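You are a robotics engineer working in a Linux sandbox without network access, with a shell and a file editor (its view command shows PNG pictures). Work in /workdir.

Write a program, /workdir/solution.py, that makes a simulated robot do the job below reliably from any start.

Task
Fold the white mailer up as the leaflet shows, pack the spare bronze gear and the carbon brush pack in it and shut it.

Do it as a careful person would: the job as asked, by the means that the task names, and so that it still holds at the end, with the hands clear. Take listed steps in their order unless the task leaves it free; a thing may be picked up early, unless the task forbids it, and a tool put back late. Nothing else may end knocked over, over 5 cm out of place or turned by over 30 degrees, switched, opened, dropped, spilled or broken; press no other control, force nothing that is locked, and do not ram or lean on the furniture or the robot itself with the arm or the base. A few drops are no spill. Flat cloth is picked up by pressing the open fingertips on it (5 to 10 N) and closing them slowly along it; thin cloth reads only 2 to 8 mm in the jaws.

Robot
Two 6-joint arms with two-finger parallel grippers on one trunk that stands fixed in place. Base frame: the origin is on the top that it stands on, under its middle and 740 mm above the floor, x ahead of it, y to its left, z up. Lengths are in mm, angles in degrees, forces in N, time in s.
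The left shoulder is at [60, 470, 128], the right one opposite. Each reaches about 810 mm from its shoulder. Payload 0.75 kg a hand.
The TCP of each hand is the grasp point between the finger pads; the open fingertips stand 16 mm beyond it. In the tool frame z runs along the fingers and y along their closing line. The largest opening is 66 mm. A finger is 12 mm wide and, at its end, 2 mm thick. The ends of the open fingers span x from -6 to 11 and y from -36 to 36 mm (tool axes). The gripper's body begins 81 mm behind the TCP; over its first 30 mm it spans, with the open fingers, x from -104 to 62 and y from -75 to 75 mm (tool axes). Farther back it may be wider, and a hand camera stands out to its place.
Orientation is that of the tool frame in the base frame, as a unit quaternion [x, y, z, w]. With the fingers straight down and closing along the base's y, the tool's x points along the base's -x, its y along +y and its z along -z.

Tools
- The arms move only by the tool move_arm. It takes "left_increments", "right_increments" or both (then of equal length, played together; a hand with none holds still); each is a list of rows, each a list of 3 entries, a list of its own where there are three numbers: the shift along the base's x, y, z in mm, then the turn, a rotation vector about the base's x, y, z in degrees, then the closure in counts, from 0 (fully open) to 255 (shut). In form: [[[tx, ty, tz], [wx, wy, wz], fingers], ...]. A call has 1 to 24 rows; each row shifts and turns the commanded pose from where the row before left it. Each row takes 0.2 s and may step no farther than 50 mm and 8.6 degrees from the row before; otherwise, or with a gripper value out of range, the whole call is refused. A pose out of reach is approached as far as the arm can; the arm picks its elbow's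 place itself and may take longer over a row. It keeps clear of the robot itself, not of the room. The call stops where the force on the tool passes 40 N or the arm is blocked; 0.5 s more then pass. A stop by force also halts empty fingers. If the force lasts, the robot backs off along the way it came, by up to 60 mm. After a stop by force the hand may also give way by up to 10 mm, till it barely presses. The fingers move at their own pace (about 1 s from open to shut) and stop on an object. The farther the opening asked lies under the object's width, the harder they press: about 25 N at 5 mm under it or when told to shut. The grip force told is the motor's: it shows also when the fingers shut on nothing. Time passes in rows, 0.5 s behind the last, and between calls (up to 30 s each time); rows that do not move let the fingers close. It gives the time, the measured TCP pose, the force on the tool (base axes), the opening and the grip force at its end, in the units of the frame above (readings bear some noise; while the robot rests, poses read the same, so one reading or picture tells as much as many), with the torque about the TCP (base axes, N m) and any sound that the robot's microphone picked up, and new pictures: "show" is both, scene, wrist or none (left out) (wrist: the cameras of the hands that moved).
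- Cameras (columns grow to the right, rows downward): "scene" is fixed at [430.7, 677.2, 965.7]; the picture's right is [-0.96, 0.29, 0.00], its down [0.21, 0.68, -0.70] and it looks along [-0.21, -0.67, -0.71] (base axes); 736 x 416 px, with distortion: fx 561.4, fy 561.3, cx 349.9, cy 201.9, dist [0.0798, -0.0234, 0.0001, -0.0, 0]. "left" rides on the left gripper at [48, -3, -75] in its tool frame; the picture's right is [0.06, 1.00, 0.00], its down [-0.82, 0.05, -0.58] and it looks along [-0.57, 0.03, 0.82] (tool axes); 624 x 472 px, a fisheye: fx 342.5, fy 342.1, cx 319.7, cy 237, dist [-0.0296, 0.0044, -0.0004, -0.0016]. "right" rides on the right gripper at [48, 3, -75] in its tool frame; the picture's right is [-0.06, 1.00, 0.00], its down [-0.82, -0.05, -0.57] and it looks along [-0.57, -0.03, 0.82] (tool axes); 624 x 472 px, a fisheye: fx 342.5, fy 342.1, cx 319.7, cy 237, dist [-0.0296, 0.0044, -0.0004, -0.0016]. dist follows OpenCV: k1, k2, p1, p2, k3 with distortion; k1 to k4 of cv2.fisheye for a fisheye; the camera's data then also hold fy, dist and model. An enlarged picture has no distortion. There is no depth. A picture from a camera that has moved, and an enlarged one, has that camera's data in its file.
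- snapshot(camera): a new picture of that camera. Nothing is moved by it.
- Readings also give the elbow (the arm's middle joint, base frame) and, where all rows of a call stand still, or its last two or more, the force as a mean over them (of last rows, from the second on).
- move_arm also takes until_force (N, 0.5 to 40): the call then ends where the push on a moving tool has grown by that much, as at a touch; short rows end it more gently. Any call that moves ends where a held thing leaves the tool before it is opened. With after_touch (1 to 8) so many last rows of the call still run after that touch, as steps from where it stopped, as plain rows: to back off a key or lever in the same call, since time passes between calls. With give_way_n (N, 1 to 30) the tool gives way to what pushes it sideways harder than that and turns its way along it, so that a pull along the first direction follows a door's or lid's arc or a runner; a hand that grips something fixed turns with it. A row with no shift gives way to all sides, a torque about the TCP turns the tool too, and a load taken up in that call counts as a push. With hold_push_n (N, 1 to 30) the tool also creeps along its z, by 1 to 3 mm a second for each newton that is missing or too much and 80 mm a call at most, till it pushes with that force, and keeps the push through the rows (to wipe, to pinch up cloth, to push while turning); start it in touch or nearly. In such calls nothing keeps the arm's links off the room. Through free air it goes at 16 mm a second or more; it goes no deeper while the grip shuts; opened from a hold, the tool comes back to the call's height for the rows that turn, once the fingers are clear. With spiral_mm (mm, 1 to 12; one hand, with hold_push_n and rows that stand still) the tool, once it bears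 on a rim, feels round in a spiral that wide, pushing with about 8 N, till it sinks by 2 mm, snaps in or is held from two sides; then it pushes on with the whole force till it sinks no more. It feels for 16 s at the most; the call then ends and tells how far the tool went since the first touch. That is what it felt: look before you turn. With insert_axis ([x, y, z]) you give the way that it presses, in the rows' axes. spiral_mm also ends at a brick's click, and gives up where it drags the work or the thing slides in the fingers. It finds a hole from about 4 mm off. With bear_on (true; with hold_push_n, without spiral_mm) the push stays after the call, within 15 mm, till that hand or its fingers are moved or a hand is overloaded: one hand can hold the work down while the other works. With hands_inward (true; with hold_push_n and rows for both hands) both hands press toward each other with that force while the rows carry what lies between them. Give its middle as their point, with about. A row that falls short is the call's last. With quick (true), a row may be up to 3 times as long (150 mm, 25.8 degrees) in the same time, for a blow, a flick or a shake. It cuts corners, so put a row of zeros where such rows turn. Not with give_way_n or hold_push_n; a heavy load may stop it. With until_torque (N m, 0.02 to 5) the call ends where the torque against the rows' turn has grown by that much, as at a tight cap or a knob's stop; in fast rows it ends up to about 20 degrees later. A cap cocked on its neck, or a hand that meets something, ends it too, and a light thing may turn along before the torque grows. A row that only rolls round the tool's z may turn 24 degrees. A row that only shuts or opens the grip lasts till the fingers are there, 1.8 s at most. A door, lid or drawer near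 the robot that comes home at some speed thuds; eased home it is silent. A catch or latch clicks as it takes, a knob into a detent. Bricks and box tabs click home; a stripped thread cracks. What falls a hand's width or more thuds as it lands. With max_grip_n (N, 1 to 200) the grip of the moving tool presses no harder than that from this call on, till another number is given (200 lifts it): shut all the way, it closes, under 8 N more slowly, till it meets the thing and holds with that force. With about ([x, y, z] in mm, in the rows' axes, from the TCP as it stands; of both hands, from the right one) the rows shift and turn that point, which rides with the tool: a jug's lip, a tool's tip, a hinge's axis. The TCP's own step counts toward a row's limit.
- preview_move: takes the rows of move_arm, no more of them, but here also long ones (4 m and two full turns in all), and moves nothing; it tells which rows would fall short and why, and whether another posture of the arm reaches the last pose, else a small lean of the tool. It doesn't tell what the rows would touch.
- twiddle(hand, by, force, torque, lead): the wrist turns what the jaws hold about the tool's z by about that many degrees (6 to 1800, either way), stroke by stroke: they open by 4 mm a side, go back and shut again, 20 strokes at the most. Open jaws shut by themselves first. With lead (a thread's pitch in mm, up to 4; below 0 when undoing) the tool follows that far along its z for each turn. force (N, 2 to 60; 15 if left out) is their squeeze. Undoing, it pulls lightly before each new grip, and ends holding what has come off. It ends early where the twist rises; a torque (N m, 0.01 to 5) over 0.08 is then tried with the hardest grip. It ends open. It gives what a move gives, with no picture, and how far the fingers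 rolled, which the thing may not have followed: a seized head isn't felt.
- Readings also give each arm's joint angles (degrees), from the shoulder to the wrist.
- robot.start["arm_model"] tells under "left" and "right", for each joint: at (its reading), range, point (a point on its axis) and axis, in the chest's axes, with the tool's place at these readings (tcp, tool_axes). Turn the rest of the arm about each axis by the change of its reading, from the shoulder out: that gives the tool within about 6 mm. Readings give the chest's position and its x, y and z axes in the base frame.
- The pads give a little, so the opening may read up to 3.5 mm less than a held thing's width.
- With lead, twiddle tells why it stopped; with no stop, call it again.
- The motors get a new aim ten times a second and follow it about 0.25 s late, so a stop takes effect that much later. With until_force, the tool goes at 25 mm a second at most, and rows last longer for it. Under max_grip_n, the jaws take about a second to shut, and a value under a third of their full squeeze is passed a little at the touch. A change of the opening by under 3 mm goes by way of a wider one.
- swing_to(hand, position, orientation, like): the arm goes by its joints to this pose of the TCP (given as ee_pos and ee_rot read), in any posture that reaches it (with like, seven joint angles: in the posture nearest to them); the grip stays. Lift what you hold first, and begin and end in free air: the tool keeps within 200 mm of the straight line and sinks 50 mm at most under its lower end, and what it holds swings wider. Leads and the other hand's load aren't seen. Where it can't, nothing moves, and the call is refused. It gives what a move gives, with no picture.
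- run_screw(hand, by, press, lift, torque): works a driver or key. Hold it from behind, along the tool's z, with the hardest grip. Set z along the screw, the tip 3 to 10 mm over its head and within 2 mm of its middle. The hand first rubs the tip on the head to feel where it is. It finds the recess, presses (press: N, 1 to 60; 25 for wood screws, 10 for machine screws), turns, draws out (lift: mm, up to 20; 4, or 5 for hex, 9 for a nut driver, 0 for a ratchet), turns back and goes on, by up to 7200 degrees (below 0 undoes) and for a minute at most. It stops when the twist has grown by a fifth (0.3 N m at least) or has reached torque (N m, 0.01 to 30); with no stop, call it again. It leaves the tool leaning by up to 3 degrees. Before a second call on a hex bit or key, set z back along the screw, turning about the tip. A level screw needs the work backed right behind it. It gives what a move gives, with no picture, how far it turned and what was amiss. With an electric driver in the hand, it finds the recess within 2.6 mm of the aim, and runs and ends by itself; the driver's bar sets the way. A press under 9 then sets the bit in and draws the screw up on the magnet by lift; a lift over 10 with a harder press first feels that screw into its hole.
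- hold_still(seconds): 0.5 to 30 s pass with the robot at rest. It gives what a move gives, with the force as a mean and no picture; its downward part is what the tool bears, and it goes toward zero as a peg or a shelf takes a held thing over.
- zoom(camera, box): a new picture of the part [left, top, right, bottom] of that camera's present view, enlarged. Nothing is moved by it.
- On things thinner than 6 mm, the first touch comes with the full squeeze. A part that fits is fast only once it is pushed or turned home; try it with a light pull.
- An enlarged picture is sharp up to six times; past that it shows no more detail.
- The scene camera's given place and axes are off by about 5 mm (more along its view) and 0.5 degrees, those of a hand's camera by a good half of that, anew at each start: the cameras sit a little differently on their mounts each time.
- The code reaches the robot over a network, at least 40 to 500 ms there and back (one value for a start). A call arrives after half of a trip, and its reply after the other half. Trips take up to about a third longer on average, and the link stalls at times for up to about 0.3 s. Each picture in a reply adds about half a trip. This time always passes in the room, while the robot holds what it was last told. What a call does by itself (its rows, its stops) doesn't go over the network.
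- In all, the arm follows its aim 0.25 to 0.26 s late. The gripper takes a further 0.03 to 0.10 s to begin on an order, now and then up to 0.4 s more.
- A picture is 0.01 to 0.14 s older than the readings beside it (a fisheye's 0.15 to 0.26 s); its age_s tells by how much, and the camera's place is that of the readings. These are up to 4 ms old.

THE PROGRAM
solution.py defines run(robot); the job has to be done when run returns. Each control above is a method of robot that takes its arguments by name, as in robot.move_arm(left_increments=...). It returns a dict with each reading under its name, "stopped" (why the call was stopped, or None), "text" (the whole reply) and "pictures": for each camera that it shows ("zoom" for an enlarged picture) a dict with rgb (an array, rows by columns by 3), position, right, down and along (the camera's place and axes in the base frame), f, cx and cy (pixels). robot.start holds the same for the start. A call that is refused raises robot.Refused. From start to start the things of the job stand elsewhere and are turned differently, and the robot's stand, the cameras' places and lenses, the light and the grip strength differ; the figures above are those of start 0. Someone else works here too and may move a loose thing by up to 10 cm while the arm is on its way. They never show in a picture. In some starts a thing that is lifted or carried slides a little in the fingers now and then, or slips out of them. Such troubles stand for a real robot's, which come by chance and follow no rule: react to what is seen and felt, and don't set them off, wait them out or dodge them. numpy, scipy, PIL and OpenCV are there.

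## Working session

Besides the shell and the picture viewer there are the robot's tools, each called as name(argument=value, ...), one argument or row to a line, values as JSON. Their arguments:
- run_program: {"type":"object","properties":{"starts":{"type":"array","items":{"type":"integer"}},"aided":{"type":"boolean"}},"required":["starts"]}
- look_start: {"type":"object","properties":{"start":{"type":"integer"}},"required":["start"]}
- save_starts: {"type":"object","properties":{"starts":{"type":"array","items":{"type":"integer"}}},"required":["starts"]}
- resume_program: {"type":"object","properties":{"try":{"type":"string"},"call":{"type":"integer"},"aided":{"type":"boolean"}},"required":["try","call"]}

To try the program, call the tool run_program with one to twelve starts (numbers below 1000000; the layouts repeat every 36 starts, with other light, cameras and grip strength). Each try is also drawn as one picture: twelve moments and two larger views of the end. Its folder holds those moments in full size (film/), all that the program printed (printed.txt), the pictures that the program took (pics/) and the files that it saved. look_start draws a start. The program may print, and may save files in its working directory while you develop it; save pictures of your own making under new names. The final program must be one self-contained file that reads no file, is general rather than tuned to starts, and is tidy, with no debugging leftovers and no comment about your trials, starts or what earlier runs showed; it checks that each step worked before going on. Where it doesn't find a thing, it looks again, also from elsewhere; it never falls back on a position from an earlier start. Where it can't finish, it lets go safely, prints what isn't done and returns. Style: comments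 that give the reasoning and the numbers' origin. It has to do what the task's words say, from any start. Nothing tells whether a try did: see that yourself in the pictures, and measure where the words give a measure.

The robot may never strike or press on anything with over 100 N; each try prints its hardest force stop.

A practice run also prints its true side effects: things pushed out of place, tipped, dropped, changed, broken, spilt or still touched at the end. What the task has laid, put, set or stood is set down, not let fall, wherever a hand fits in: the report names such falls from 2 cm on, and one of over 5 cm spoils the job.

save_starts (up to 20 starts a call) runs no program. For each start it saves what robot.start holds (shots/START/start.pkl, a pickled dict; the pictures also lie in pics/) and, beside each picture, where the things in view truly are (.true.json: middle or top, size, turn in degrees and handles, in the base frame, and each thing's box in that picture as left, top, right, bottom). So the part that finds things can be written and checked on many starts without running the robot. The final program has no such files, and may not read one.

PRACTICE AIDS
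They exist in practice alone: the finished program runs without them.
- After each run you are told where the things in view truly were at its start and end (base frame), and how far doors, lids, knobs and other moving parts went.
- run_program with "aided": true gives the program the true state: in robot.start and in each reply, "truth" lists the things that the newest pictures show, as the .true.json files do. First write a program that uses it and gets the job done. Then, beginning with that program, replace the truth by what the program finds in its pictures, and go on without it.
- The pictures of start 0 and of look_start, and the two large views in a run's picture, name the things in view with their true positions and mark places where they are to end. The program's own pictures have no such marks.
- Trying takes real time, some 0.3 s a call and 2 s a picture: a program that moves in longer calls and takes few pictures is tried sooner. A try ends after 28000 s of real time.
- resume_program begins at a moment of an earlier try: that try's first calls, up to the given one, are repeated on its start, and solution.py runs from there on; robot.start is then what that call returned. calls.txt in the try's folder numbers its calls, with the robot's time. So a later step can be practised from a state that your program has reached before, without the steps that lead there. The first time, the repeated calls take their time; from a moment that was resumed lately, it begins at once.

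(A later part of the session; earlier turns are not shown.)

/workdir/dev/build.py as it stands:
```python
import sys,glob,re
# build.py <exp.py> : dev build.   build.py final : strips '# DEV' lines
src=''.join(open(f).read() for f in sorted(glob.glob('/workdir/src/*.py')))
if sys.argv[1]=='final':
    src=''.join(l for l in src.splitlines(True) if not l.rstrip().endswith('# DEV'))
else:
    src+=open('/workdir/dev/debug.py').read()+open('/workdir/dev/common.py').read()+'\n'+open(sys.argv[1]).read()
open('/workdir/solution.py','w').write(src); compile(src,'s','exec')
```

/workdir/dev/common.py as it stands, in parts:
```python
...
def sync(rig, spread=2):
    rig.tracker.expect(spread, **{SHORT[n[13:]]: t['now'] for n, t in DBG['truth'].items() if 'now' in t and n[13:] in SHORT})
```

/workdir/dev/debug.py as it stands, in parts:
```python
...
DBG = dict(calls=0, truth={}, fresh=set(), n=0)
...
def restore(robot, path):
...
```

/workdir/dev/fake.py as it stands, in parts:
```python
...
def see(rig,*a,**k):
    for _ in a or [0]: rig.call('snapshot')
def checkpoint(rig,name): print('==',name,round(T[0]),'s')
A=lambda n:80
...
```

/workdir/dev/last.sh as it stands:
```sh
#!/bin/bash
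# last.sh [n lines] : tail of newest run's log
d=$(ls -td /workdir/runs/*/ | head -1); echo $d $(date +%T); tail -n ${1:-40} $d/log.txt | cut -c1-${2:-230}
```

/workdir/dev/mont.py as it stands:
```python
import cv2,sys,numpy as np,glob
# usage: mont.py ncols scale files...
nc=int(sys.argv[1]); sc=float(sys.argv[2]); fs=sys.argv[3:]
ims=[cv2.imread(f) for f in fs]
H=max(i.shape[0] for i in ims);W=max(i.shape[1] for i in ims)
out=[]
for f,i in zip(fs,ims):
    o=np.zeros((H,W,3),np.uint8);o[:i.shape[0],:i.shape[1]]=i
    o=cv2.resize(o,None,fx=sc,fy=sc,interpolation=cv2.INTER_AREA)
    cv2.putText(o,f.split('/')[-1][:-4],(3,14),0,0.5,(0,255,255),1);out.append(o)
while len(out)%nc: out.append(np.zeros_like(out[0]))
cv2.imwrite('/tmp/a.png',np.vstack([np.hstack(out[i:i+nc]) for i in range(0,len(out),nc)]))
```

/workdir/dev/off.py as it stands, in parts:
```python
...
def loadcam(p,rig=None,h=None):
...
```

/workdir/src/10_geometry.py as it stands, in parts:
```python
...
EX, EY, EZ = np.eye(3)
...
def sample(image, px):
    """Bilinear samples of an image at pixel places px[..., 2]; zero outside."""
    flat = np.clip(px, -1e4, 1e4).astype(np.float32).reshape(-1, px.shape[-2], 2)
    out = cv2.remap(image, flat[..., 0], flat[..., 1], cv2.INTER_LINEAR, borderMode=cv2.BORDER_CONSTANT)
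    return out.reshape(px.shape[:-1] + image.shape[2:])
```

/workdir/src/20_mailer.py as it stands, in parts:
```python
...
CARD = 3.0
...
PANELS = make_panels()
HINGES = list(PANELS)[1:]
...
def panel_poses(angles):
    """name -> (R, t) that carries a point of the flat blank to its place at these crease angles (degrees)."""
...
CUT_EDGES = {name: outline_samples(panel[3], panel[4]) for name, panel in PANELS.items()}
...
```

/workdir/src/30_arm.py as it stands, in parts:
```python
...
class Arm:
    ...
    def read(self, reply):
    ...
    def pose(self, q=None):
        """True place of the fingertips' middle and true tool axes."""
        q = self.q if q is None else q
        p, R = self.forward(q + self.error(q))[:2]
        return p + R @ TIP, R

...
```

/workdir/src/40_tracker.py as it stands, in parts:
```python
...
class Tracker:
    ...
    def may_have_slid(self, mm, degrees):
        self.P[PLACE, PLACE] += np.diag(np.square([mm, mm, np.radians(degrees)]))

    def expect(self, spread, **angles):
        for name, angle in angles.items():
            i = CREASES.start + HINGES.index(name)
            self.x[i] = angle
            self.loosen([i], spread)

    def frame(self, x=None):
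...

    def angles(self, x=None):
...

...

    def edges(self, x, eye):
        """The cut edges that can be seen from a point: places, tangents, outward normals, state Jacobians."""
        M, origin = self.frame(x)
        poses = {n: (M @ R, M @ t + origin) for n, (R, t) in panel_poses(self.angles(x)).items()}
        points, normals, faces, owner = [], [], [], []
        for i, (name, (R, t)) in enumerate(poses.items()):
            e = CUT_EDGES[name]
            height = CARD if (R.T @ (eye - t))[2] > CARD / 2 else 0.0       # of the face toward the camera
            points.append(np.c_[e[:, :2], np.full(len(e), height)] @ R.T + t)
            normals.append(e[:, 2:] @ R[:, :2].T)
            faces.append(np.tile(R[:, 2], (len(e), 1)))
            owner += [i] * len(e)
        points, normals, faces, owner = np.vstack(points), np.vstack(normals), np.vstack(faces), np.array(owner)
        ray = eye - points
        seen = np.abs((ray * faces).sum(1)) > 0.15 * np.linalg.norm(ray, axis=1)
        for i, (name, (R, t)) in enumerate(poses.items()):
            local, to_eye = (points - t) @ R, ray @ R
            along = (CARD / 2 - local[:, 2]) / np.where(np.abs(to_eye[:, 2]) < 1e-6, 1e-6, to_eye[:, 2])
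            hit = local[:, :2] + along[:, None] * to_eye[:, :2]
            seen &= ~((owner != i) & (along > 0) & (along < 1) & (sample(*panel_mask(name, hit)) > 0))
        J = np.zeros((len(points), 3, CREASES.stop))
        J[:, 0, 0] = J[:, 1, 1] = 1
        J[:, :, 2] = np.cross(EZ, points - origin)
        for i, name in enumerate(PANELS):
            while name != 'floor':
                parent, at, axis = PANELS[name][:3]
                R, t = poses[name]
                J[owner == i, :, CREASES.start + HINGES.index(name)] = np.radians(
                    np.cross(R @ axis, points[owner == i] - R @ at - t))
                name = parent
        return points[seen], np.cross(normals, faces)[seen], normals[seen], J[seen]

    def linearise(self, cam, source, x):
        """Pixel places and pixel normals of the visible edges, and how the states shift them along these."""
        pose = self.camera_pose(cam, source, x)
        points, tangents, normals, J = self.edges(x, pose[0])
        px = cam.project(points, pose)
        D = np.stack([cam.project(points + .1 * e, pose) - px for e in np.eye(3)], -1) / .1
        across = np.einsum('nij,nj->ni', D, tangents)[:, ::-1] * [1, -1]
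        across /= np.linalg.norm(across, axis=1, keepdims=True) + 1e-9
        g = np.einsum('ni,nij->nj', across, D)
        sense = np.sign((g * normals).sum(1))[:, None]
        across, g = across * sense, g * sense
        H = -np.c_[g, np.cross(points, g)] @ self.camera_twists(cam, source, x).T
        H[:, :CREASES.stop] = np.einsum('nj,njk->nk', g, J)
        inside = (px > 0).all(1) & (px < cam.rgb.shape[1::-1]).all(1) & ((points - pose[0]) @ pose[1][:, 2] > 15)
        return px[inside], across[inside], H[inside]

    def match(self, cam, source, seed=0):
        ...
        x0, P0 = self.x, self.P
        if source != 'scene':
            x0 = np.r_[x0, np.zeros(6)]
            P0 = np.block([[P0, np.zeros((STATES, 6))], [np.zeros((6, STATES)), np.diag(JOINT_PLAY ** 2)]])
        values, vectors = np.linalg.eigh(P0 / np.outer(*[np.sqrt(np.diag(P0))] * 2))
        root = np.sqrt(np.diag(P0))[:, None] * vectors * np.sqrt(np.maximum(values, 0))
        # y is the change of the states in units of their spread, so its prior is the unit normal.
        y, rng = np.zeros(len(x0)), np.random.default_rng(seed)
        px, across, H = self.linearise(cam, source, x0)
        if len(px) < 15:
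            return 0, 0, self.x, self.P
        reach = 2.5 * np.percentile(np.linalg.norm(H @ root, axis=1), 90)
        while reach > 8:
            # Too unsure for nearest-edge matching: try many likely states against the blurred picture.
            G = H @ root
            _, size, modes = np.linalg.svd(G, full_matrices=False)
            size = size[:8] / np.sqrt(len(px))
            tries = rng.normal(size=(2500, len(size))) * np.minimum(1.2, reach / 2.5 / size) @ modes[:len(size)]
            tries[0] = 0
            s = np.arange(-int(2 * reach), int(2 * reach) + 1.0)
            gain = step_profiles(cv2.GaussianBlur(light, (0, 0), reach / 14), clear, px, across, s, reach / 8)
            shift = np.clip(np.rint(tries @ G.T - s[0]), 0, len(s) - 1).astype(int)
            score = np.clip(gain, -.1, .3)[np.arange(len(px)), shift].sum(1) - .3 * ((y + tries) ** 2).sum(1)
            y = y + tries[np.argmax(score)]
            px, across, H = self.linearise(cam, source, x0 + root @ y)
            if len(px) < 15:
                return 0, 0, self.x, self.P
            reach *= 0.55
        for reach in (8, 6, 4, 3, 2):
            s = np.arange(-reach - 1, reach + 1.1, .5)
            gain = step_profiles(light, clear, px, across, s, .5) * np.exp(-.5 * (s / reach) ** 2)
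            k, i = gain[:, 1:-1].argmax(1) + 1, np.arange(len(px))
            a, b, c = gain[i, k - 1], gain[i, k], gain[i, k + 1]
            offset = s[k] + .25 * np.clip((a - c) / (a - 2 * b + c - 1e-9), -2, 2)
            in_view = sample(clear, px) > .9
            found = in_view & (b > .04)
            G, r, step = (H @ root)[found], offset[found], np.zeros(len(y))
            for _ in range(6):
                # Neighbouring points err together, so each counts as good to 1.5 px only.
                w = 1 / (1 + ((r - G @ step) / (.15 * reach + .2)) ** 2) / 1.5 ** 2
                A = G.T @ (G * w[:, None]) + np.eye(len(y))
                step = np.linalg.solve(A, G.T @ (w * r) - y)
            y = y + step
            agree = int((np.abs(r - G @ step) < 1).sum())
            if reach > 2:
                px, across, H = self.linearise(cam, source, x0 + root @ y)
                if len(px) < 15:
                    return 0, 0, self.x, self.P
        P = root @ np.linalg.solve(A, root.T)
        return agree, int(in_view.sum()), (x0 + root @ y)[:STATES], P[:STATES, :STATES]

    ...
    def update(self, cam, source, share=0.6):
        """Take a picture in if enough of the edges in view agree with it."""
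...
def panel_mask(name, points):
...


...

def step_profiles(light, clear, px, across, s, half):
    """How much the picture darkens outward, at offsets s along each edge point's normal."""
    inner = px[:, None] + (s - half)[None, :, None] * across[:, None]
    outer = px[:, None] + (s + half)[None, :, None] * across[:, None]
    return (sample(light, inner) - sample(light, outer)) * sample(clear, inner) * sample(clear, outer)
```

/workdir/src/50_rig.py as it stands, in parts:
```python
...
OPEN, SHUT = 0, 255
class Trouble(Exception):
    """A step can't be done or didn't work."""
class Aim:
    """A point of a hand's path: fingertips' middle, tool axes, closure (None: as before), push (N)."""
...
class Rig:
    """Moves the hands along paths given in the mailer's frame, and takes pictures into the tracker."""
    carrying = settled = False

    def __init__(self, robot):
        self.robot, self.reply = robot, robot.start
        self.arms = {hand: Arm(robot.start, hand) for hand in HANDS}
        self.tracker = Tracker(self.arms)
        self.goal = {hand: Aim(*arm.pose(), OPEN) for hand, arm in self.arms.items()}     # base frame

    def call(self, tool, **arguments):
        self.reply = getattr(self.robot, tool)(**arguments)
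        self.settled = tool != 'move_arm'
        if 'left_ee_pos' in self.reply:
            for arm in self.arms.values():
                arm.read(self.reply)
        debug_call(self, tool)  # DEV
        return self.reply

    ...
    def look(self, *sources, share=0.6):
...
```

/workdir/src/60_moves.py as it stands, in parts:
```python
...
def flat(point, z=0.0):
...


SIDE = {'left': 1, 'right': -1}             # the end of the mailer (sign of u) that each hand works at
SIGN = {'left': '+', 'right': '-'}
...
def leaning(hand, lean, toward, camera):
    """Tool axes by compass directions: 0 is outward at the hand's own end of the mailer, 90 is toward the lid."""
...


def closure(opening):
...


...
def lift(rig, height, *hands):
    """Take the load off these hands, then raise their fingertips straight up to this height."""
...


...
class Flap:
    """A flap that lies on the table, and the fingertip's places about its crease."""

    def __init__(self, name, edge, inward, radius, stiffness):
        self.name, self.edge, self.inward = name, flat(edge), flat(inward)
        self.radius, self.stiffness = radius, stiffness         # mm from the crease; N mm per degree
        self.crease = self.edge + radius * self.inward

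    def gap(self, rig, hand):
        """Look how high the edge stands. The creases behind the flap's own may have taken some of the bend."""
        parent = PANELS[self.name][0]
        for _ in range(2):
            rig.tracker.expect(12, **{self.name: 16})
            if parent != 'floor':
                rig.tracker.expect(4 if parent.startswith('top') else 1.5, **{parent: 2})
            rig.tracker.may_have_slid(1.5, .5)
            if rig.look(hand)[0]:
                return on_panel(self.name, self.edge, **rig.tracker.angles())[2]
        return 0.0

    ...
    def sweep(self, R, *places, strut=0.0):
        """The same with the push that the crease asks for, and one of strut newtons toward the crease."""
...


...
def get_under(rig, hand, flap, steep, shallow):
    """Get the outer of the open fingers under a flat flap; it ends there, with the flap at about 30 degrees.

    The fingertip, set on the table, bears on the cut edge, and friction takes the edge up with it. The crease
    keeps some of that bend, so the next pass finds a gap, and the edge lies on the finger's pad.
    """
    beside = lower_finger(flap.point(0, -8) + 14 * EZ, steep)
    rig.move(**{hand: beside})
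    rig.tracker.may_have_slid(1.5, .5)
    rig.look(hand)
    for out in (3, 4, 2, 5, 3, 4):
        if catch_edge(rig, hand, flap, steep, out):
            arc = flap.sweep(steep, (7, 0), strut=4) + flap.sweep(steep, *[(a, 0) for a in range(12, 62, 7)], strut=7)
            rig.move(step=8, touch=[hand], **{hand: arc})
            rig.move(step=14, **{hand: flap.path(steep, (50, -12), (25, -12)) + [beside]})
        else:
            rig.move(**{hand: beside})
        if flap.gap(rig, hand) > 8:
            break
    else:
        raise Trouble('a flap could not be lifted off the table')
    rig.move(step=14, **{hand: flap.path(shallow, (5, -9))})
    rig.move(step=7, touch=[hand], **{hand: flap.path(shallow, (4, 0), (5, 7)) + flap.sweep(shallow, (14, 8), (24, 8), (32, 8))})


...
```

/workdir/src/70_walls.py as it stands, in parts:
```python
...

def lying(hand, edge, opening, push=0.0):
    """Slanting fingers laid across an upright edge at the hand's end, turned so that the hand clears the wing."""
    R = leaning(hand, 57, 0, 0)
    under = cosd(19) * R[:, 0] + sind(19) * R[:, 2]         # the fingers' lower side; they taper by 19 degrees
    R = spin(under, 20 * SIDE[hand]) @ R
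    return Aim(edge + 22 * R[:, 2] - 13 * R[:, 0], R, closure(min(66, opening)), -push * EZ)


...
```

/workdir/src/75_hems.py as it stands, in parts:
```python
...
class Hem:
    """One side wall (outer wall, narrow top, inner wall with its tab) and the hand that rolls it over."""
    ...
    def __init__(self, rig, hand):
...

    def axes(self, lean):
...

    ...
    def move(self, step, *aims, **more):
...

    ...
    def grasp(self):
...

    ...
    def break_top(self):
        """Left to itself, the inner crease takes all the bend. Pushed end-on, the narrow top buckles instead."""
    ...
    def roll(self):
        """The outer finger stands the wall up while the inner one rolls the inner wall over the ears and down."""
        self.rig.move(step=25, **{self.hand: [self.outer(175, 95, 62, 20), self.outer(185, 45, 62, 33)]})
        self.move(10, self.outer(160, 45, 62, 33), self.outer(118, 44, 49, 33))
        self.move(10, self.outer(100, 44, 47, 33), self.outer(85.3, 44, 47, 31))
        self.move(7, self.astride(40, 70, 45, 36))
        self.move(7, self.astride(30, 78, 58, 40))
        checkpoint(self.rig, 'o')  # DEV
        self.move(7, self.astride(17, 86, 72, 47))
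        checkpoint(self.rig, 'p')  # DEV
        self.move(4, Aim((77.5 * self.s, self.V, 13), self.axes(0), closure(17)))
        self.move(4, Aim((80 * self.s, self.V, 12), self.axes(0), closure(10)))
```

```bash
cd /workdir
python3 - <<'E'
p='/workdir/src/75_hems.py'; s=open(p).read()
s=s.replace('''        self.move(4, Aim((80 * self.s, self.V, 12), self.axes(0), closure(10)))
''','''
    def latch(self):
        """Pinched against the ears, the tab stands over its slot, and a little drag downward sends it home."""
        self.rig.clicks = 0
        for path in ([(9, 13), (7, 11), (7, 8)], [(13, 22), (6, 22), (6, 10)], [(13, 16), (4, 16), (4, 6)]):
            self.move(4, *[Aim((78 * self.s, self.V, z), self.axes(0), closure(w)) for w, z in path])
            if self.rig.clicks:
                break
        self.move(10, *[Aim((80 * self.s, self.V, z), self.axes(0), closure(w)) for w, z in ((14, 14), (30, 18), (45, 80))])
        if not self.rig.clicks:
            raise Trouble("a side wall's tab has not clicked into its slot")
        self.rig.tracker.expect(1, **dict(zip(self.names, (89.5, 83, 96.5))))
        self.rig.tracker.expect(.5, **{wall + ' ear' + SIGN[self.hand]: 89.5 for wall in ('front', 'back')})
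        self.rig.tracker.may_have_slid(3, 1.5)

    def hold(self):
        """Hold the box down by this finished wall."""
        top = np.array([80 * self.s, -5, 61.5])
        over = lying(self.hand, top + 15 * EZ, 45)
        self.rig.move(**{self.hand: [Aim(over.tip - 20 * over.R[:, 2] + 10 * EZ, over.R, over.grip), over]})
        self.move(5, lying(self.hand, top + 2 * EZ, 45), lying(self.hand, top, 45, 15))
''')
open(p,'w').write(s)
p='/workdir/src/50_rig.py'; s=open(p).read()
s=s.replace("    carrying = settled = False\n","    carrying = settled = False\n    clicks = 0\n")
s=s.replace("        self.settled = tool != 'move_arm'\n","        self.settled = tool != 'move_arm'\n        self.clicks += sum('click' in line for line in self.reply['text'].split('\\n') if line.startswith('heard'))\n")
open(p,'w').write(s)
p='/workdir/src/70_walls.py'; s=open(p).read()
s+='''

def withdraw(rig, hand):
    """Lift slanting fingers off what they lie on, and draw them back."""
    lift(rig, rig.goal[hand].tip[2] + 25, hand)
    rig.move(**{hand: Aim((150 * SIDE[hand], -20, 95), leaning(hand, 25, 0, 45), OPEN)})
'''
open(p,'w').write(s)
E
cat > dev/e27.py <<'E'
@guarded
def run(robot):
    rig = restore(robot, '/workdir/runs/064_start32/ck_c.pkl'); tr = rig.tracker
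    hem = Hem(rig, 'right'); sync(rig); tr.may_have_slid(4, 1.5)
    withdraw(rig, 'left'); rig.look('left', 'right'); see(rig, 'zoom', w=110)
    hem.hold(); checkpoint(rig, 's')
    hem = Hem(rig, 'left'); hem.grasp(); hem.break_top(); checkpoint(rig, 'a')
    if 0 < A('right wall top') < 35: return
    hem.roll(); hem.latch(); withdraw(rig, 'right'); rig.look('left', 'right'); see(rig, 'zoom', w=110); checkpoint(rig, 'b')
E
python3 dev/build.py dev/e27.py && python3 dev/fake.py 2>&1 | tail -22
```

```text
== s 13 s
#214  l jointstep -23
== g 40 s
#217  hands 19
#218  hands 19
#219  hands 19
#220  hands 19
#221  hands 19
== h 49 s
#222  hands 8
== a 53 s
== o 63 s
== p 65 s
EXC
time 75
Traceback (most recent call last):
  File "<string>", line 1232, in run
  File "<string>", line 1261, in run
  File "<string>", line 1144, in latch
Trouble: a side wall's tab has not clicked into its slot
```

```bash
cd /workdir && python3 - <<'E'
p='/workdir/src/70_walls.py'; s=open(p).read()
s=s.replace("def lying(hand, edge, opening, push=0.0):","def lying(hand, edge, opening, push=0.0, lean=57):").replace("    R = leaning(hand, 57, 0, 0)\n    under","    R = leaning(hand, lean, 0, 0)\n    under")
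open(p,'w').write(s)
p='/workdir/src/75_hems.py'; s=open(p).read()
s=s.replace("top + 15 * EZ, 45)","top + 15 * EZ, 45, lean=66)").replace("lying(self.hand, top + 2 * EZ, 45), lying(self.hand, top, 45, 15))","lying(self.hand, top + 2 * EZ, 45, lean=66), lying(self.hand, top, 45, 15, 66))")
open(p,'w').write(s)
E
python3 dev/build.py dev/e27.py && python3 dev/fake.py 2>&1 | tail -22 | head -14
```

```text
#199  r rail-flap 5, r jointstep -21
== s 14 s
#214  l jointstep -23
== g 41 s
== h 49 s
== a 54 s
== o 64 s
== p 65 s
EXC
time 75
Traceback (most recent call last):
  File "<string>", line 1232, in run
  File "<string>", line 1261, in run
  File "<string>", line 1144, in latch
```

resume_program(
  try="064_start32",
  call=193,
  aided=true,
)

```text
start 32: the program ran to its end; ended at 418 s after 60 calls; force stops 0; side effects: spares box left roll is still touched; picture: runs/065_start32/film.png
truly, at the start (base frame, mm): white mailer middle [247.0, 25.0, 2.0], turned 93.0 degrees; spare bronze gear middle [277.0, -340.0, 8.0], turned -72.0 degrees; white mailer inside top [243.0, 25.0, 3.0], turned 93.0 degrees; carbon brush pack middle [60.0, -215.0, 9.0], turned 138.0 degrees; white mailer front wall middle [325.0, 29.0, 2.0], turned to 0.0 degrees (shut 90.0, open 0.0); white mailer left front ear middle [329.0, -72.0, 2.0], turned to -0.0 degrees (shut 90.0, open 0.0); white mailer left outer wall middle [253.0, -87.0, 2.0], turned to -0.0 degrees (shut 90.0, open 0.0); white mailer left wall top middle [254.0, -119.0, 2.0], turned to -0.0 degrees (shut 90.0, open 0.0); white mailer back wall middle [169.0, 22.0, 2.0], turned to -0.0 degrees (shut 90.0, open 0.0); white mailer left back ear middle [176.0, -79.0, 2.0], turned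 to 0.0 degrees (shut 90.0, open 0.0); white mailer left inner wall middle [256.0, -151.0, 2.0], turned to -0.0 degrees (shut 90.0, open 0.0); white mailer right front ear middle [319.0, 130.0, 2.0], turned to -0.0 degrees (shut 90.0, open 0.0); white mailer right outer wall middle [242.0, 138.0, 2.0], turned to -0.0 degrees (shut 90.0, open 0.0); white mailer right back ear middle [166.0, 123.0, 2.0], turned to 0.0 degrees (shut 90.0, open 0.0); white mailer right wall top middle [240.0, 170.0, 2.0], turned to -0.0 degrees (shut 90.0, open 0.0); white mailer lid middle [93.0, 18.0, 2.0], turned to -0.0 degrees (shut 90.0, open 0.0)
truly, at the end (base frame, mm): white mailer middle [215.0, 8.0, 2.0], turned 91.0 degrees; spare bronze gear middle [277.0, -340.0, 8.0], turned -72.0 degrees; white mailer inside top [211.0, 8.0, 3.0], turned 91.0 degrees; carbon brush pack middle [60.0, -215.0, 9.0], turned 138.0 degrees; white mailer left wall top middle [216.0, -72.0, 59.0], turned to 95.6 degrees (shut 90.0, open 0.0); white mailer left inner wall middle [216.0, -68.0, 31.0], turned to 83.7 degrees (shut 90.0, open 0.0); white mailer right inner wall middle [213.0, 184.0, 12.0], turned to 2.4 degrees (shut 90.0, open 0.0); white mailer left outer wall middle [216.0, -75.0, 31.0], turned to 89.5 degrees (shut 90.0, open 0.0); white mailer left front ear middle [246.0, -72.0, 31.0], turned to 89.4 degrees (shut 90.0, open 0.0); white mailer left back ear middle [187.0, -72.0, 30.0], turned to 89.4 degrees (shut 90.0, open 0.0); white mailer right wall top middle [214.0, 153.0, 5.0], turned to 7.9 degrees (shut 90.0, open 0.0); white mailer left lid wing middle [163.0, -86.0, 107.0], turned to 6.8 degrees (shut 90.0, open 0.0); white mailer right outer wall middle [214.0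, 121.0, 4.0], turned to 1.8 degrees (shut 90.0, open 0.0); white mailer back wall middle [165.0, 7.0, 31.0], turned to 87.7 degrees (shut 90.0, open 0.0); white mailer front wall middle [267.0, 9.0, 31.0], turned to 85.5 degrees (shut 90.0, open 0.0); white mailer lid middle [160.0, 7.0, 107.0], turned to -2.8 degrees (shut 90.0, open 0.0)
truly, parts that move: white mailer front wall turns from 90 (shut) to 0 (open) degrees: 0 at the start, 0 to 86.4 on the way, 85.5 at the end; white mailer left front ear turns from 90 (shut) to 0 (open) degrees: -0 at the start, -0 to 89.4 on the way, 89.4 at the end; white mailer left outer wall turns from 90 (shut) to 0 (open) degrees: -0 at the start, -0 to 89.9 on the way, 89.5 at the end; white mailer left wall top turns from 90 (shut) to 0 (open) degrees: -0 at the start, -0 to 95.6 on the way, 95.6 at the end; white mailer back wall turns from 90 (shut) to 0 (open) degrees: -0 at the start, -0 to 89.1 on the way, 87.7 at the end; white mailer left back ear turns from 90 (shut) to 0 (open) degrees: 0 at the start, 0 to 89.5 on the way, 89.4 at the end; white mailer left inner wall turns from 90 (shut) to 0 (open) degrees: -0 at the start, -0 to 107.7 on the way, 83.7 at the end; white mailer right front ear turns from 90 (shut) to 0 (open) degrees: -0 at the start, -0 to 89 on the way, 87.8 at the end
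EXC
```

```bash
cd /workdir && dev/last.sh 70 170; d=$(ls -td runs/*/ | head -1); python3 dev/mont.py 2 1 $(ls $d/pics/*zoom.png | tail -2)
```

```text
/workdir/runs/065_start32/ 16:19:59
#198 match right 17/51 BAD (218.9,11.7) y89.6 sd[1.3 1.2] front=85~0 back=88~1 lid=-4~1 fe+=89~1 be+=99~2 fe-=89~2 be-=89~2 o-=90~2 t-=83~2 i-=97~2 w-=7~2 | 
#199 see zoom | fe-=89
#200 359s/33 R[-55.3   2.3  80.5] e[ 0.8 -1.3  0.9] F[-6  5  3] w44.5 | 
#201 361s/37 R[-58.5   3.3  59.3] e[-2.4 -0.2 -5.2] F[ 4 -2 23] w44.8 | M(217,10,3) y90 t1 t-=96 i-=84
== checkpoint s call 201
#202 363s/41 L[180.7 -25.5  21.2] e[ 1.8 -0.5 -1.3] F[-1 -1  5] | 
#204 match left 42/89 BAD (218.0,12.2) y89.4 sd[2.  1.9] front=85~0 back=88~1 lid=-4~1 fe+=89~1 be+=99~2 fe-=89~2 be-=89~2 o-=90~2 t-=83~2 i-=97~2 w-=7~2 | M(216,10,3) y9
#205 366s/47 L[172.9 -25.9  16.5] e[-1.  -0.9 -0.1] F[7 5 1] | 
   strain 4.506186309236331
#206 367s/49 L[173.9 -24.4   8.5] e[0.1 0.6 1.4] F[ 2  0 14] | 
#207 368s/51 L[173.3 -25.1   8. ] e[ 6.5 -0.1  0.5] F[19 10 15] | 
#208 370s/55 L[169.  -25.8  14.5] e[ 2.7 -0.8 -1. ] F[ 2  0 -9] | o+=3 t+=1
#209 373s/59 L[140.5 -20.7  53.1] e[-1.   4.3 -5.2] F[11  5  0] | M(216,9,2) y90 t0 o+=14 t+=23 i+=15
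#210 375s/63 L[177.7 -24.1  21.8] e[-1.1  0.9 -0.7] F[-2  0  5] | o+=-1 t+=6 i+=1
#212 match left 48/95 BAD (218.4,10.6) y90.2 sd[2.5 2.4] front=85~0 back=88~1 lid=-4~1 fe+=89~1 be+=99~2 i+=6~12 fe-=89~2 be-=89~2 o-=90~2 t-=82~2 i-=96~2 w-=7~2 | 
#213 match left 49/94 BAD (218.3,10.6) y90.2 sd[2.9 2.8] front=85~0 back=88~1 lid=-4~1 fe+=89~1 be+=99~2 i+=6~12 fe-=89~2 be-=89~2 o-=90~2 t-=82~2 i-=96~2 w-=7~2 | 
#214 378s/71 L[175.8 -24.   15.6] e[ 1.   1.  -0.9] F[0 0 5] | 
   strain 4.512880701257275
#215 380s/74 L[174.3 -25.    8.8] e[-0.5  0.   1.8] F[ 0 -1  9] | 
#216 381s/76 L[170.8 -26.    8.3] e[ 3.9 -1.   0.5] F[14  8 10] | 
#217 383s/79 L[167.  -26.1  16.6] e[ 0.7 -1.1  0.8] F[ 2 -1 -9] | o+=2 t+=7
#218 384s/81 L[179.6 -25.7  23.1] e[ 0.7 -0.7  0.5] F[-7 -7 -5] | 
#220 match left 47/95 BAD (218.0,11.1) y90.1 sd[3.3 3.2] front=85~0 back=88~1 lid=-4~1 fe+=89~1 be+=99~2 i+=9~12 fe-=89~2 be-=89~2 o-=90~2 t-=82~2 i-=96~2 w-=7~2 | 
#221 match left 46/96 BAD (218.1,11.0) y90.1 sd[3.6 3.6] front=85~0 back=88~1 lid=-4~1 fe+=89~1 be+=99~2 i+=9~12 fe-=89~2 be-=89~2 o-=90~2 t-=82~2 i-=96~2 w-=7~2 | 
#222 386s/89 L[172.3 -24.9  16.6] e[-0.6  0.1 -0.2] F[7 4 2] | 
   strain 4.513016978187662
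#223 388s/93 L[172.1 -25.1   8.7] e[-0.7 -0.1  1.6] F[ 1  0 14] | 
#224 389s/95 L[171.9 -25.6   8.4] e[ 5.1 -0.6  0.7] F[18  9 12] | 
#225 391s/99 L[165.1 -25.1  15.4] e[-1.2 -0.1 -0.3] F[-1 -1 -8] | 
#226 392s/101 L[177.5 -24.1  23.3] e[-1.3  0.9  0.8] F[-8 -6 -4] | i+=2
#228 match left 47/94 BAD (217.2,10.7) y89.8 sd[3.9 3.9] front=85~0 back=88~1 lid=-4~1 fe+=89~1 be+=99~2 i+=9~12 fe-=89~2 be-=89~2 o-=90~2 t-=82~2 i-=97~2 w-=7~2 | 
#229 match left 48/94 BAD (217.1,10.6) y89.7 sd[4.2 4.1] front=85~0 back=88~1 lid=-4~1 fe+=89~1 be+=99~2 i+=9~12 fe-=89~2 be-=89~2 o-=90~2 t-=82~2 i-=97~2 w-=7~2 | 
#230 395s/109 L[177.7 -24.6  14.8] e[ 1.9  0.4 -1.9] F[1 0 3] | M(216,8,2) y90 t0
   strain 4.509766812745577
#231 396s/112 L[174.4 -25.5   8.7] e[-1.4 -0.5  1.7] F[ 2 -1 11] | 
#232 397s/114 L[165.7 -26.2   8.7] e[-1.1 -1.2  1. ] F[6 5 0] | 
#233 399s/117 L[164.9 -25.5  17.8] e[-1.4 -0.5  2.1] F[-1 -1 -9] | o+=3
#234 400s/120 L[178.3 -25.4  25.8] e[-0.5 -0.4  3.3] F[-8 -7 -5] | o+=2
#236 match left 54/107 BAD (216.5,10.2) y89.2 sd[4.4 4.4] front=85~0 back=88~1 lid=-4~1 fe+=89~1 be+=99~2 i+=8~12 fe-=89~2 be-=89~2 o-=90~2 t-=83~2 i-=97~2 w-=7~2 | 
#237 match left 48/106 BAD (216.6,10.2) y89.4 sd[4.7 4.6] front=85~0 back=88~1 lid=-4~1 fe+=89~1 be+=99~2 i+=8~12 fe-=89~2 be-=89~2 o-=90~2 t-=82~2 i-=96~2 w-=7~2 | 
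#238 403s/127 L[173.9 -25.   16.5] e[ 0.1 -0.  -0.1] F[6 4 1] | 
   strain 4.524350242478629
#239 404s/129 L[172.7 -25.9   8.7] e[-1.1 -0.9  1.7] F[ 1  0 13] | M(216,8,2) y91 t0
#240 406s/132 L[172.4 -26.7   8.1] e[ 5.6 -1.7  0.4] F[18  8 14] | 
#241 408s/135 L[164.6 -25.6  15.2] e[-1.7 -0.6 -0.5] F[ 0 -1 -8] | o+=3
#242 408s/136 L[177.2 -27.3  21.4] e[-1.6 -2.3 -1.2] F[-8 -6 -5] | o+=2
#244 match left 46/89 BAD (217.0,10.7) y90.0 sd[4.9 4.9] front=85~0 back=88~1 lid=-4~1 fe+=89~1 be+=99~2 i+=9~12 fe-=89~2 be-=89~2 o-=90~2 t-=82~2 i-=96~2 w-=7~2 | M(215,
#245 match left 45/90 BAD (216.5,10.6) y89.7 sd[5.1 5.1] front=85~0 back=88~1 lid=-4~1 fe+=89~1 be+=99~2 i+=9~12 fe-=89~2 be-=89~2 o-=90~2 t-=83~2 i-=97~2 w-=7~2 | 
#246 411s/144 L[174.7 -25.8  16.5] e[-0.1 -0.8 -0.2] F[-1 -1  5] | 
   strain 4.506465117679955
#247 412s/147 L[175.2 -24.5   8.7] e[0.4 0.5 1.6] F[ 2  0 13] | 
#248 414s/149 L[174.8 -25.3   8.2] e[ 8.  -0.3  0.5] F[19 10 16] | 
#249 416s/153 L[166.1 -24.3  15.5] e[-0.3  0.7 -0.2] F[ 0 -2 -8] | 
#250 416s/155 L[178.5 -24.6  22.5] e[-0.4  0.4 -0.1] F[-8 -6 -4] | 
#252 match left 45/90 BAD (217.0,10.5) y90.0 sd[5.4 5.3] front=85~0 back=88~1 lid=-4~1 fe+=89~1 be+=99~2 i+=9~12 fe-=89~2 be-=89~2 o-=90~2 t-=82~2 i-=97~2 w-=7~2 | 
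#253 match left 48/91 BAD (217.5,10.6) y90.3 sd[5.6 5.5] front=85~0 back=88~1 lid=-4~1 fe+=89~1 be+=99~2 i+=10~12 fe-=89~2 be-=89~2 o-=90~2 t-=83~2 i-=97~2 w-=7~2 | 
Traceback (most recent call last):
  File "solution.py", line 1232, in run
    try: f(robot)
         ~^^^^^^^
  File "solution.py", line 1259, in run
    hem = Hem(rig, 'left'); hem.grasp(); hem.break_top(); checkpoint(rig, 'a')
                            ~~~~~~~~~^^
  File "solution.py", line 1085, in grasp
    get_under(self.rig, self.hand, Flap(self.names[2], (202.7 * self.s, self.V), (-self.s, 0), 57, 1.0), self.axes(15), self.axes(33))
    ~~~~~~~~~^^^^^^^^^^^^^^^^^^^^^^^^^^^^^^^^^^^^^^^^^^^^^^^^^^^^^^^^^^^^^^^^^^^^^^^^^^^^^^^^^^^^^^^^^^^^^^^^^^^^^^^^^^^^^^^^^^^^^^^^^
  File "solution.py", line 868, in get_under
    raise Trouble('a flap could not be lifted off the table')
<run_path>.Trouble: a flap could not be lifted off the table
```

```bash
cd /workdir
ls runs/065_start32/*.jpg | head -5; python3 dev/mont.py 3 0.8 runs/065_start32/m197_left.jpg runs/065_start32/m198_right.jpg runs/065_start32/m212_left.jpg
```

```text
runs/065_start32/m197_left.jpg
runs/065_start32/m198_right.jpg
runs/065_start32/m204_left.jpg
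runs/065_start32/m212_left.jpg
runs/065_start32/m213_left.jpg
```

View /tmp/a.png

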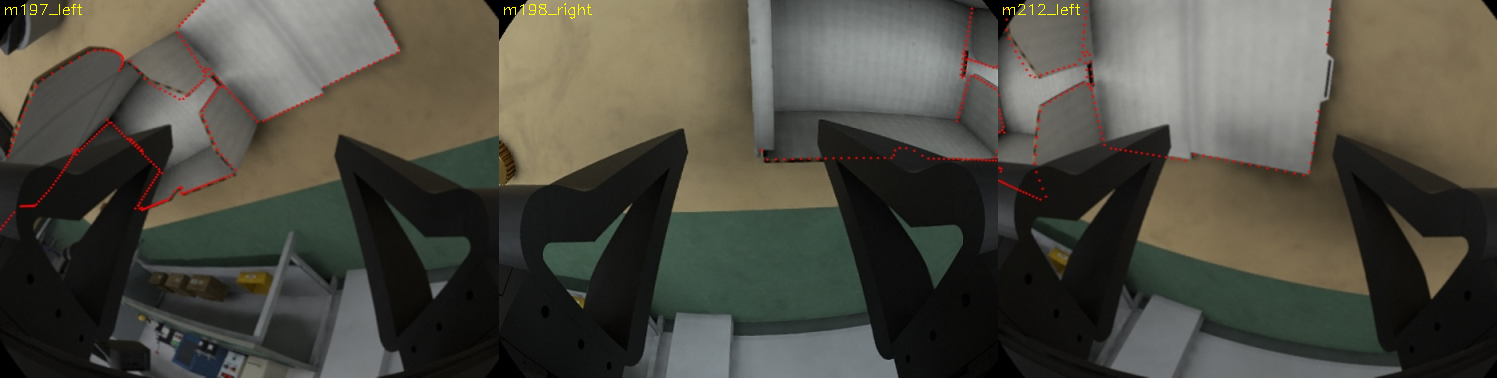

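```bash
cd /workdir && python3 - <<'E'
p='/workdir/src/20_mailer.py'; s=open(p).read()
s+='''

def crease_samples(name):
    """Points along a panel's own crease, and the way from there into the panel."""
    _, at, axis, outline, _ = PANELS[name]
    into = np.cross(EZ, axis)
    near = np.abs((outline - at[:2]) @ into[:2]) < 1
    along = (outline[near] - at[:2]) @ axis[:2]
    return at + np.arange(along.min() + 4, along.max() - 3, 4)[:, None] * axis, into


CREASE_LINES = {name: crease_samples(name) for name in HINGES}
'''
open(p,'w').write(s)
p='/workdir/src/40_tracker.py'; s=open(p).read()
a=s.index('    def edges(self'); b=s.index('        J = np.zeros((len(points), 3')
s=s[:a]+'''    def edges(self, x, eye):
        """The cut edges and folded outlines seen from a point: places, tangents, outward normals, state Jacobians,
        and whether the picture must darken outward there (card in front of card may be the darker of the two)."""
        M, origin = self.frame(x)
        poses = {n: (M @ R, M @ t + origin) for n, (R, t) in panel_poses(self.angles(x)).items()}
        parts, names = [], list(poses)
        for i, (name, (R, t)) in enumerate(poses.items()):
            e = CUT_EDGES[name]
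            height = CARD if (R.T @ (eye - t))[2] > CARD / 2 else 0.0       # of the face toward the camera
            at, normal = np.c_[e[:, :2], np.full(len(e), height)] @ R.T + t, e[:, 2:] @ R[:, :2].T
            ray = (eye - at) / np.linalg.norm(eye - at, axis=1, keepdims=True)
            part = np.c_[at, normal, np.cross(normal, R[:, 2]), np.full((len(e), 2), i), (ray * normal).sum(1) > .3]
            parts.append(part[np.abs(ray @ R[:, 2]) > 0.15])
            if name != 'floor':
                # A crease is an outline where both its panels lie to the same side of the line of sight.
                parent, (at, into), axis = PANELS[name][0], CREASE_LINES[name], R @ PANELS[name][2]
                at = at @ R.T + t
                side = np.cross(axis, eye - at)
                side /= np.linalg.norm(side, axis=1, keepdims=True)
                a, b = side @ R @ into, -side @ poses[parent][0] @ into
                normal = -np.sign(a + b)[:, None] * side
                part = np.c_[at + CARD / 2 * normal, normal, np.tile([*axis, i, names.index(parent), 0], (len(at), 1))]
                parts.append(part[a * b > 0.02])
        points, normals, tangents, owners, cut = np.split(np.vstack(parts), [3, 6, 9, 11], axis=1)
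        ray, owner = eye - points, owners[:, 0]
        seen, backed = np.ones(len(points), bool), np.zeros(len(points), bool)
        for i, (name, (R, t)) in enumerate(poses.items()):
            local, to_eye = (points - t) @ R, ray @ R
            along = (CARD / 2 - local[:, 2]) / np.where(np.abs(to_eye[:, 2]) < 1e-6, 1e-6, to_eye[:, 2])
            hit = (owners != i).all(1) & (sample(*panel_mask(name, local[:, :2] + along[:, None] * to_eye[:, :2])) > 0)
            seen &= ~(hit & (along > 0) & (along < 1))
            backed |= hit & (along <= 0)
'''+s[b:]
s=s.replace("return points[seen], np.cross(normals, faces)[seen], normals[seen], J[seen]","return points[seen], tangents[seen], normals[seen], J[seen], (~backed | (cut[:, 0] > 0))[seen]")
s=s.replace("points, tangents, normals, J = self.edges(x, pose[0])","points, tangents, normals, J, darkens = self.edges(x, pose[0])")
s=s.replace("return px[inside], across[inside], H[inside]","return px[inside], across[inside], H[inside], darkens[inside]")
s=s.replace("px, across, H = self.linearise","px, across, H, darkens = self.linearise")
s=s.replace("clear, px, across, s, reach / 8)","clear, px, across, darkens, s, reach / 8)").replace("step_profiles(light, clear, px, across, s, .5)","step_profiles(light, clear, px, across, darkens, s, .5)")
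s=s.replace("def step_profiles(light, clear, px, across, s, half):","def step_profiles(light, clear, px, across, darkens, s, half):")
s=s.replace("    return (sample(light, inner) - sample(light, outer)) * sample(clear, inner) * sample(clear, outer)","    step = (sample(light, inner) - sample(light, outer)) * sample(clear, inner) * sample(clear, outer)\n    return np.where(darkens[:, None], step, np.abs(step))")
s=s.replace("            agree = int((np.abs(r - G @ step) < 1).sum())\n","            fits = np.abs(r - G @ step) < 1\n            agree, expected = int(fits.sum()), int((in_view & darkens).sum() + (fits & ~darkens[found]).sum())\n")
s=s.replace("return agree, int(in_view.sum()), (x0","return agree, expected, (x0")
open(p,'w').write(s)
E
cat > /tmp/t.py <<'E'
for f in ('off',): exec(open(f'/workdir/dev/{f}.py').read())
rig=restore(FR(32),'/workdir/runs/065_start32/ck_s.pkl'); tr=rig.tracker
print(sorted(glob.glob('/workdir/runs/065_start32/pics/*.png'))[:12])
open('log.txt','w').close()
fs=sorted(glob.glob('/workdir/runs/065_start32/pics/*.png')); fs=[f for f in fs if 'left' in f or 'right' in f][:6]
tr.expect(8,**{'back ear+':90,'front ear+':88})
for i,f in enumerate(fs):
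    h='left' if 'left' in f else 'right'; cam=loadcam(f,rig,h); DBG['calls']=i; t=time.time()
    if i>2: tr.expect(12,**{'inner+':16}); tr.expect(4,**{'top+':2})
    tr.may_have_slid(2,1); tr.update(cam,h); print(time.time()-t)
print(open('log.txt').read())
E
python3 /tmp/t.py; python3 dev/mont.py 3 0.8 /tmp/m000_*.jpg /tmp/m001_*.jpg /tmp/m003_*.jpg
```

```text
['/workdir/runs/065_start32/pics/244_right.png', '/workdir/runs/065_start32/pics/248_left.png', '/workdir/runs/065_start32/pics/249_right.png', '/workdir/runs/065_start32/pics/250_zoom.png', '/workdir/runs/065_start32/pics/256_left.png', '/workdir/runs/065_start32/pics/264_left.png', '/workdir/runs/065_start32/pics/265_left.png', '/workdir/runs/065_start32/pics/273_left.png', '/workdir/runs/065_start32/pics/274_left.png', '/workdir/runs/065_start32/pics/281_left.png', '/workdir/runs/065_start32/pics/282_left.png', '/workdir/runs/065_start32/pics/290_left.png']
0.15085601806640625
0.19759273529052734
0.1454765796661377
0.1784512996673584
0.1852710247039795
0.18453454971313477
#0 match right 50/53 ok (219.3,12.0) y89.6 sd[1.2 1.6] front=85~0 back=88~1 lid=-4~1 fe+=94~2 be+=99~2 fe-=89~2 be-=89~2 o-=90~1 t-=83~2 i-=97~2 w-=7~2 | M(217,10,3) y90 t1 front=86 fe-=89 o-=90 t-=96 back=88 be-=89 i-=84 fe+=88 lid=-3 w-=7
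#1 match left 114/172 ok (219.0,11.8) y89.6 sd[1.2 1.1] front=85~0 back=89~0 lid=-4~1 fe+=94~1 be+=98~2 fe-=89~2 be-=89~2 o-=90~1 t-=83~2 i-=97~2 w-=7~2 | 
#2 match right 51/52 ok (218.7,11.6) y89.8 sd[1.2 1.4] front=85~0 back=89~0 lid=-4~1 fe+=95~1 be+=98~2 fe-=89~2 be-=89~2 o-=90~1 t-=83~2 i-=97~2 w-=7~2 | 
#3 match left 47/65 ok (219.3,12.0) y89.8 sd[1.2 1.1] front=85~0 back=89~0 lid=-4~1 fe+=95~1 be+=98~1 fe-=89~2 be-=89~2 o-=90~1 t-=83~2 i-=97~2 w-=7~2 | 
#4 match left 50/68 ok (219.1,10.2) y90.4 sd[1.2 1.1] front=85~0 back=89~0 lid=-4~1 fe+=95~1 be+=97~1 i+=6~4 fe-=89~2 be-=89~2 o-=90~1 t-=82~2 i-=96~2 w-=7~2 | 
#5 match left 52/69 ok (219.0,9.9) y90.4 sd[1.2 1.1] front=85~0 back=89~0 lid=-4~1 fe+=94~1 be+=97~1 i+=5~4 fe-=89~2 be-=89~2 o-=90~1 t-=82~2 i-=96~2 w-=7~2 | 
```

View /tmp/a.png

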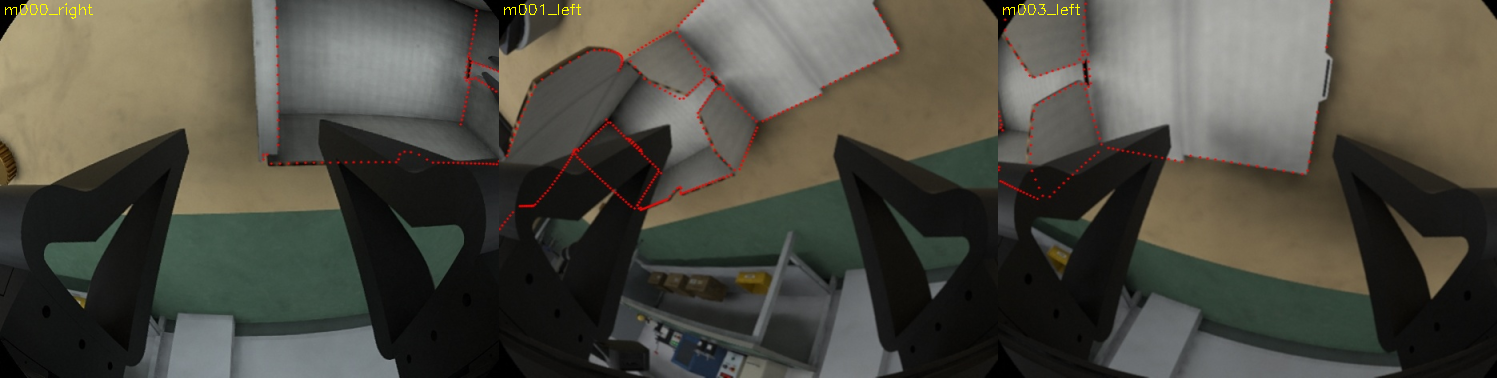

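```bash
cd /workdir && python3 - <<'E'
p='/workdir/src/60_moves.py'; s=open(p).read()
s=s.replace('''        parent = PANELS[self.name][0]
        for _ in range(2):
            rig.tracker.expect(12, **{self.name: 16})
            if parent != 'floor':
                rig.tracker.expect(4 if parent.startswith('top') else 1.5, **{parent: 2})
''','''        for _ in range(2):
            rig.tracker.expect(12, **{self.name: 16})
            for name in self.behind:
                rig.tracker.expect(5, **{name: 6})
''')
s=s.replace('''    def __init__(self, name, edge, inward, radius, stiffness):
        self.name, self.edge, self.inward = name, flat(edge), flat(inward)
''','''    def __init__(self, name, edge, inward, radius, stiffness, behind=()):
        self.name, self.edge, self.inward, self.behind = name, flat(edge), flat(inward), behind
''')
s=s.replace('''            rig.move(step=8, touch=[hand], **{hand: arc})
            rig.move(step=14, **{hand: flap.path(steep, (50, -12), (25, -12)) + [beside]})
''','''            end = 85 if flap.behind else 61         # shared among three creases, a small bend springs back entirely
            arc += flap.sweep(steep, *[(a, 0) for a in range(69, end + 1, 8)], strut=4)
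            rig.move(step=8, touch=[hand], **{hand: arc})
            rig.move(step=16, **{hand: flap.path(steep, *[(a, -14) for a in range(end - 15, 15, -25)]) + [beside]})
''')
open(p,'w').write(s)
p='/workdir/src/75_hems.py'; s=open(p).read()
s=s.replace('''        get_under(self.rig, self.hand, Flap(self.names[2], (202.7 * self.s, self.V), (-self.s, 0), 57, 1.0), self.axes(15), self.axes(33))
''','''        flap = Flap(self.names[2], (202.7 * self.s, self.V), (-self.s, 0), 57, 1.0, behind=self.names[:2])
        get_under(self.rig, self.hand, flap, self.axes(15), self.axes(33))
''')
open(p,'w').write(s)
E
cat > dev/e27.py <<'E'
@guarded
def run(robot):
    rig = restore(robot, '/workdir/runs/065_start32/ck_s.pkl'); tr = rig.tracker
    hem = Hem(rig, 'left'); hem.grasp(); hem.break_top(); checkpoint(rig, 'a')
    if 0 < A('right wall top') < 35: return
    hem.roll(); hem.latch(); withdraw(rig, 'right'); rig.look('left', 'right'); see(rig, 'zoom', w=110); checkpoint(rig, 'b')
E
python3 dev/build.py dev/e27.py && python3 dev/fake.py 2>&1 | tail -22 | head -8
```

```text
#215  l jointstep -22
== g 28 s
== h 36 s
== a 41 s
== o 50 s
== p 52 s
EXC
time 62
```

resume_program(
  try="065_start32",
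  call=201,
  aided=true,
)

```text
start 32: the program ran to its end; ended at 416 s after 39 calls; force stops 0; side effects: none; picture: runs/066_start32/film.png
truly, at the start (base frame, mm): white mailer middle [247.0, 25.0, 2.0], turned 93.0 degrees; spare bronze gear middle [277.0, -340.0, 8.0], turned -72.0 degrees; white mailer inside top [243.0, 25.0, 3.0], turned 93.0 degrees; carbon brush pack middle [60.0, -215.0, 9.0], turned 138.0 degrees; white mailer front wall middle [325.0, 29.0, 2.0], turned to 0.0 degrees (shut 90.0, open 0.0); white mailer left front ear middle [329.0, -72.0, 2.0], turned to -0.0 degrees (shut 90.0, open 0.0); white mailer left outer wall middle [253.0, -87.0, 2.0], turned to -0.0 degrees (shut 90.0, open 0.0); white mailer left wall top middle [254.0, -119.0, 2.0], turned to -0.0 degrees (shut 90.0, open 0.0); white mailer back wall middle [169.0, 22.0, 2.0], turned to -0.0 degrees (shut 90.0, open 0.0); white mailer left back ear middle [176.0, -79.0, 2.0], turned to 0.0 degrees (shut 90.0, open 0.0); white mailer left inner wall middle [256.0, -151.0, 2.0], turned to -0.0 degrees (shut 90.0, open 0.0); white mailer right front ear middle [319.0, 130.0, 2.0], turned to -0.0 degrees (shut 90.0, open 0.0); white mailer right outer wall middle [242.0, 138.0, 2.0], turned to -0.0 degrees (shut 90.0, open 0.0); white mailer right back ear middle [166.0, 123.0, 2.0], turned to 0.0 degrees (shut 90.0, open 0.0); white mailer right wall top middle [240.0, 170.0, 2.0], turned to -0.0 degrees (shut 90.0, open 0.0); white mailer lid middle [93.0, 18.0, 2.0], turned to -0.0 degrees (shut 90.0, open 0.0)
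truly, at the end (base frame, mm): white mailer middle [216.0, 8.0, 2.0], turned 90.0 degrees; spare bronze gear middle [277.0, -340.0, 8.0], turned -72.0 degrees; white mailer inside top [212.0, 8.0, 3.0], turned 90.0 degrees; carbon brush pack middle [60.0, -215.0, 9.0], turned 138.0 degrees; white mailer right wall top middle [215.0, 88.0, 60.0], turned to 81.9 degrees (shut 90.0, open 0.0); white mailer right front ear middle [245.0, 88.0, 31.0], turned to 89.4 degrees (shut 90.0, open 0.0); white mailer right inner wall middle [215.0, 84.0, 32.0], turned to 97.3 degrees (shut 90.0, open 0.0); white mailer right outer wall middle [215.0, 91.0, 31.0], turned to 89.5 degrees (shut 90.0, open 0.0); white mailer right lid wing middle [159.0, 101.0, 107.0], turned to -0.7 degrees (shut 90.0, open 0.0); white mailer right back ear middle [187.0, 88.0, 30.0], turned to 89.4 degrees (shut 90.0, open 0.0); white mailer left wall top middle [216.0, -72.0, 59.0], turned to 95.1 degrees (shut 90.0, open 0.0); white mailer left lid wing middle [163.0, -85.0, 107.0], turned to 6.8 degrees (shut 90.0, open 0.0); white mailer left outer wall middle [216.0, -76.0, 31.0], turned to 89.5 degrees (shut 90.0, open 0.0); white mailer left front ear middle [246.0, -72.0, 31.0], turned to 89.4 degrees (shut 90.0, open 0.0); white mailer front wall middle [267.0, 8.0, 30.0], turned to 85.6 degrees (shut 90.0, open 0.0); white mailer left inner wall middle [216.0, -69.0, 31.0], turned to 84.2 degrees (shut 90.0, open 0.0)
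truly, parts that move: white mailer front wall turns from 90 (shut) to 0 (open) degrees: 0 at the start, 0 to 86.4 on the way, 85.6 at the end; white mailer left front ear turns from 90 (shut) to 0 (open) degrees: -0 at the start, -0 to 89.6 on the way, 89.4 at the end; white mailer left outer wall turns from 90 (shut) to 0 (open) degrees: -0 at the start, -0 to 90.1 on the way, 89.5 at the end; white mailer left wall top turns from 90 (shut) to 0 (open) degrees: -0 at the start, -0 to 95.7 on the way, 95.1 at the end; white mailer back wall turns from 90 (shut) to 0 (open) degrees: -0 at the start, -0 to 89.1 on the way, 87.7 at the end; white mailer left back ear turns from 90 (shut) to 0 (open) degrees: 0 at the start, 0 to 89.6 on the way, 89.4 at the end; white mailer left inner wall turns from 90 (shut) to 0 (open) degrees: -0 at the start, -0 to 96.7 on the way, 84.2 at the end; white mailer right front ear turns from 90 (shut) to 0 (open) degrees: -0 at the start, -0 to 89.8 on the way, 89.4 at the end
```

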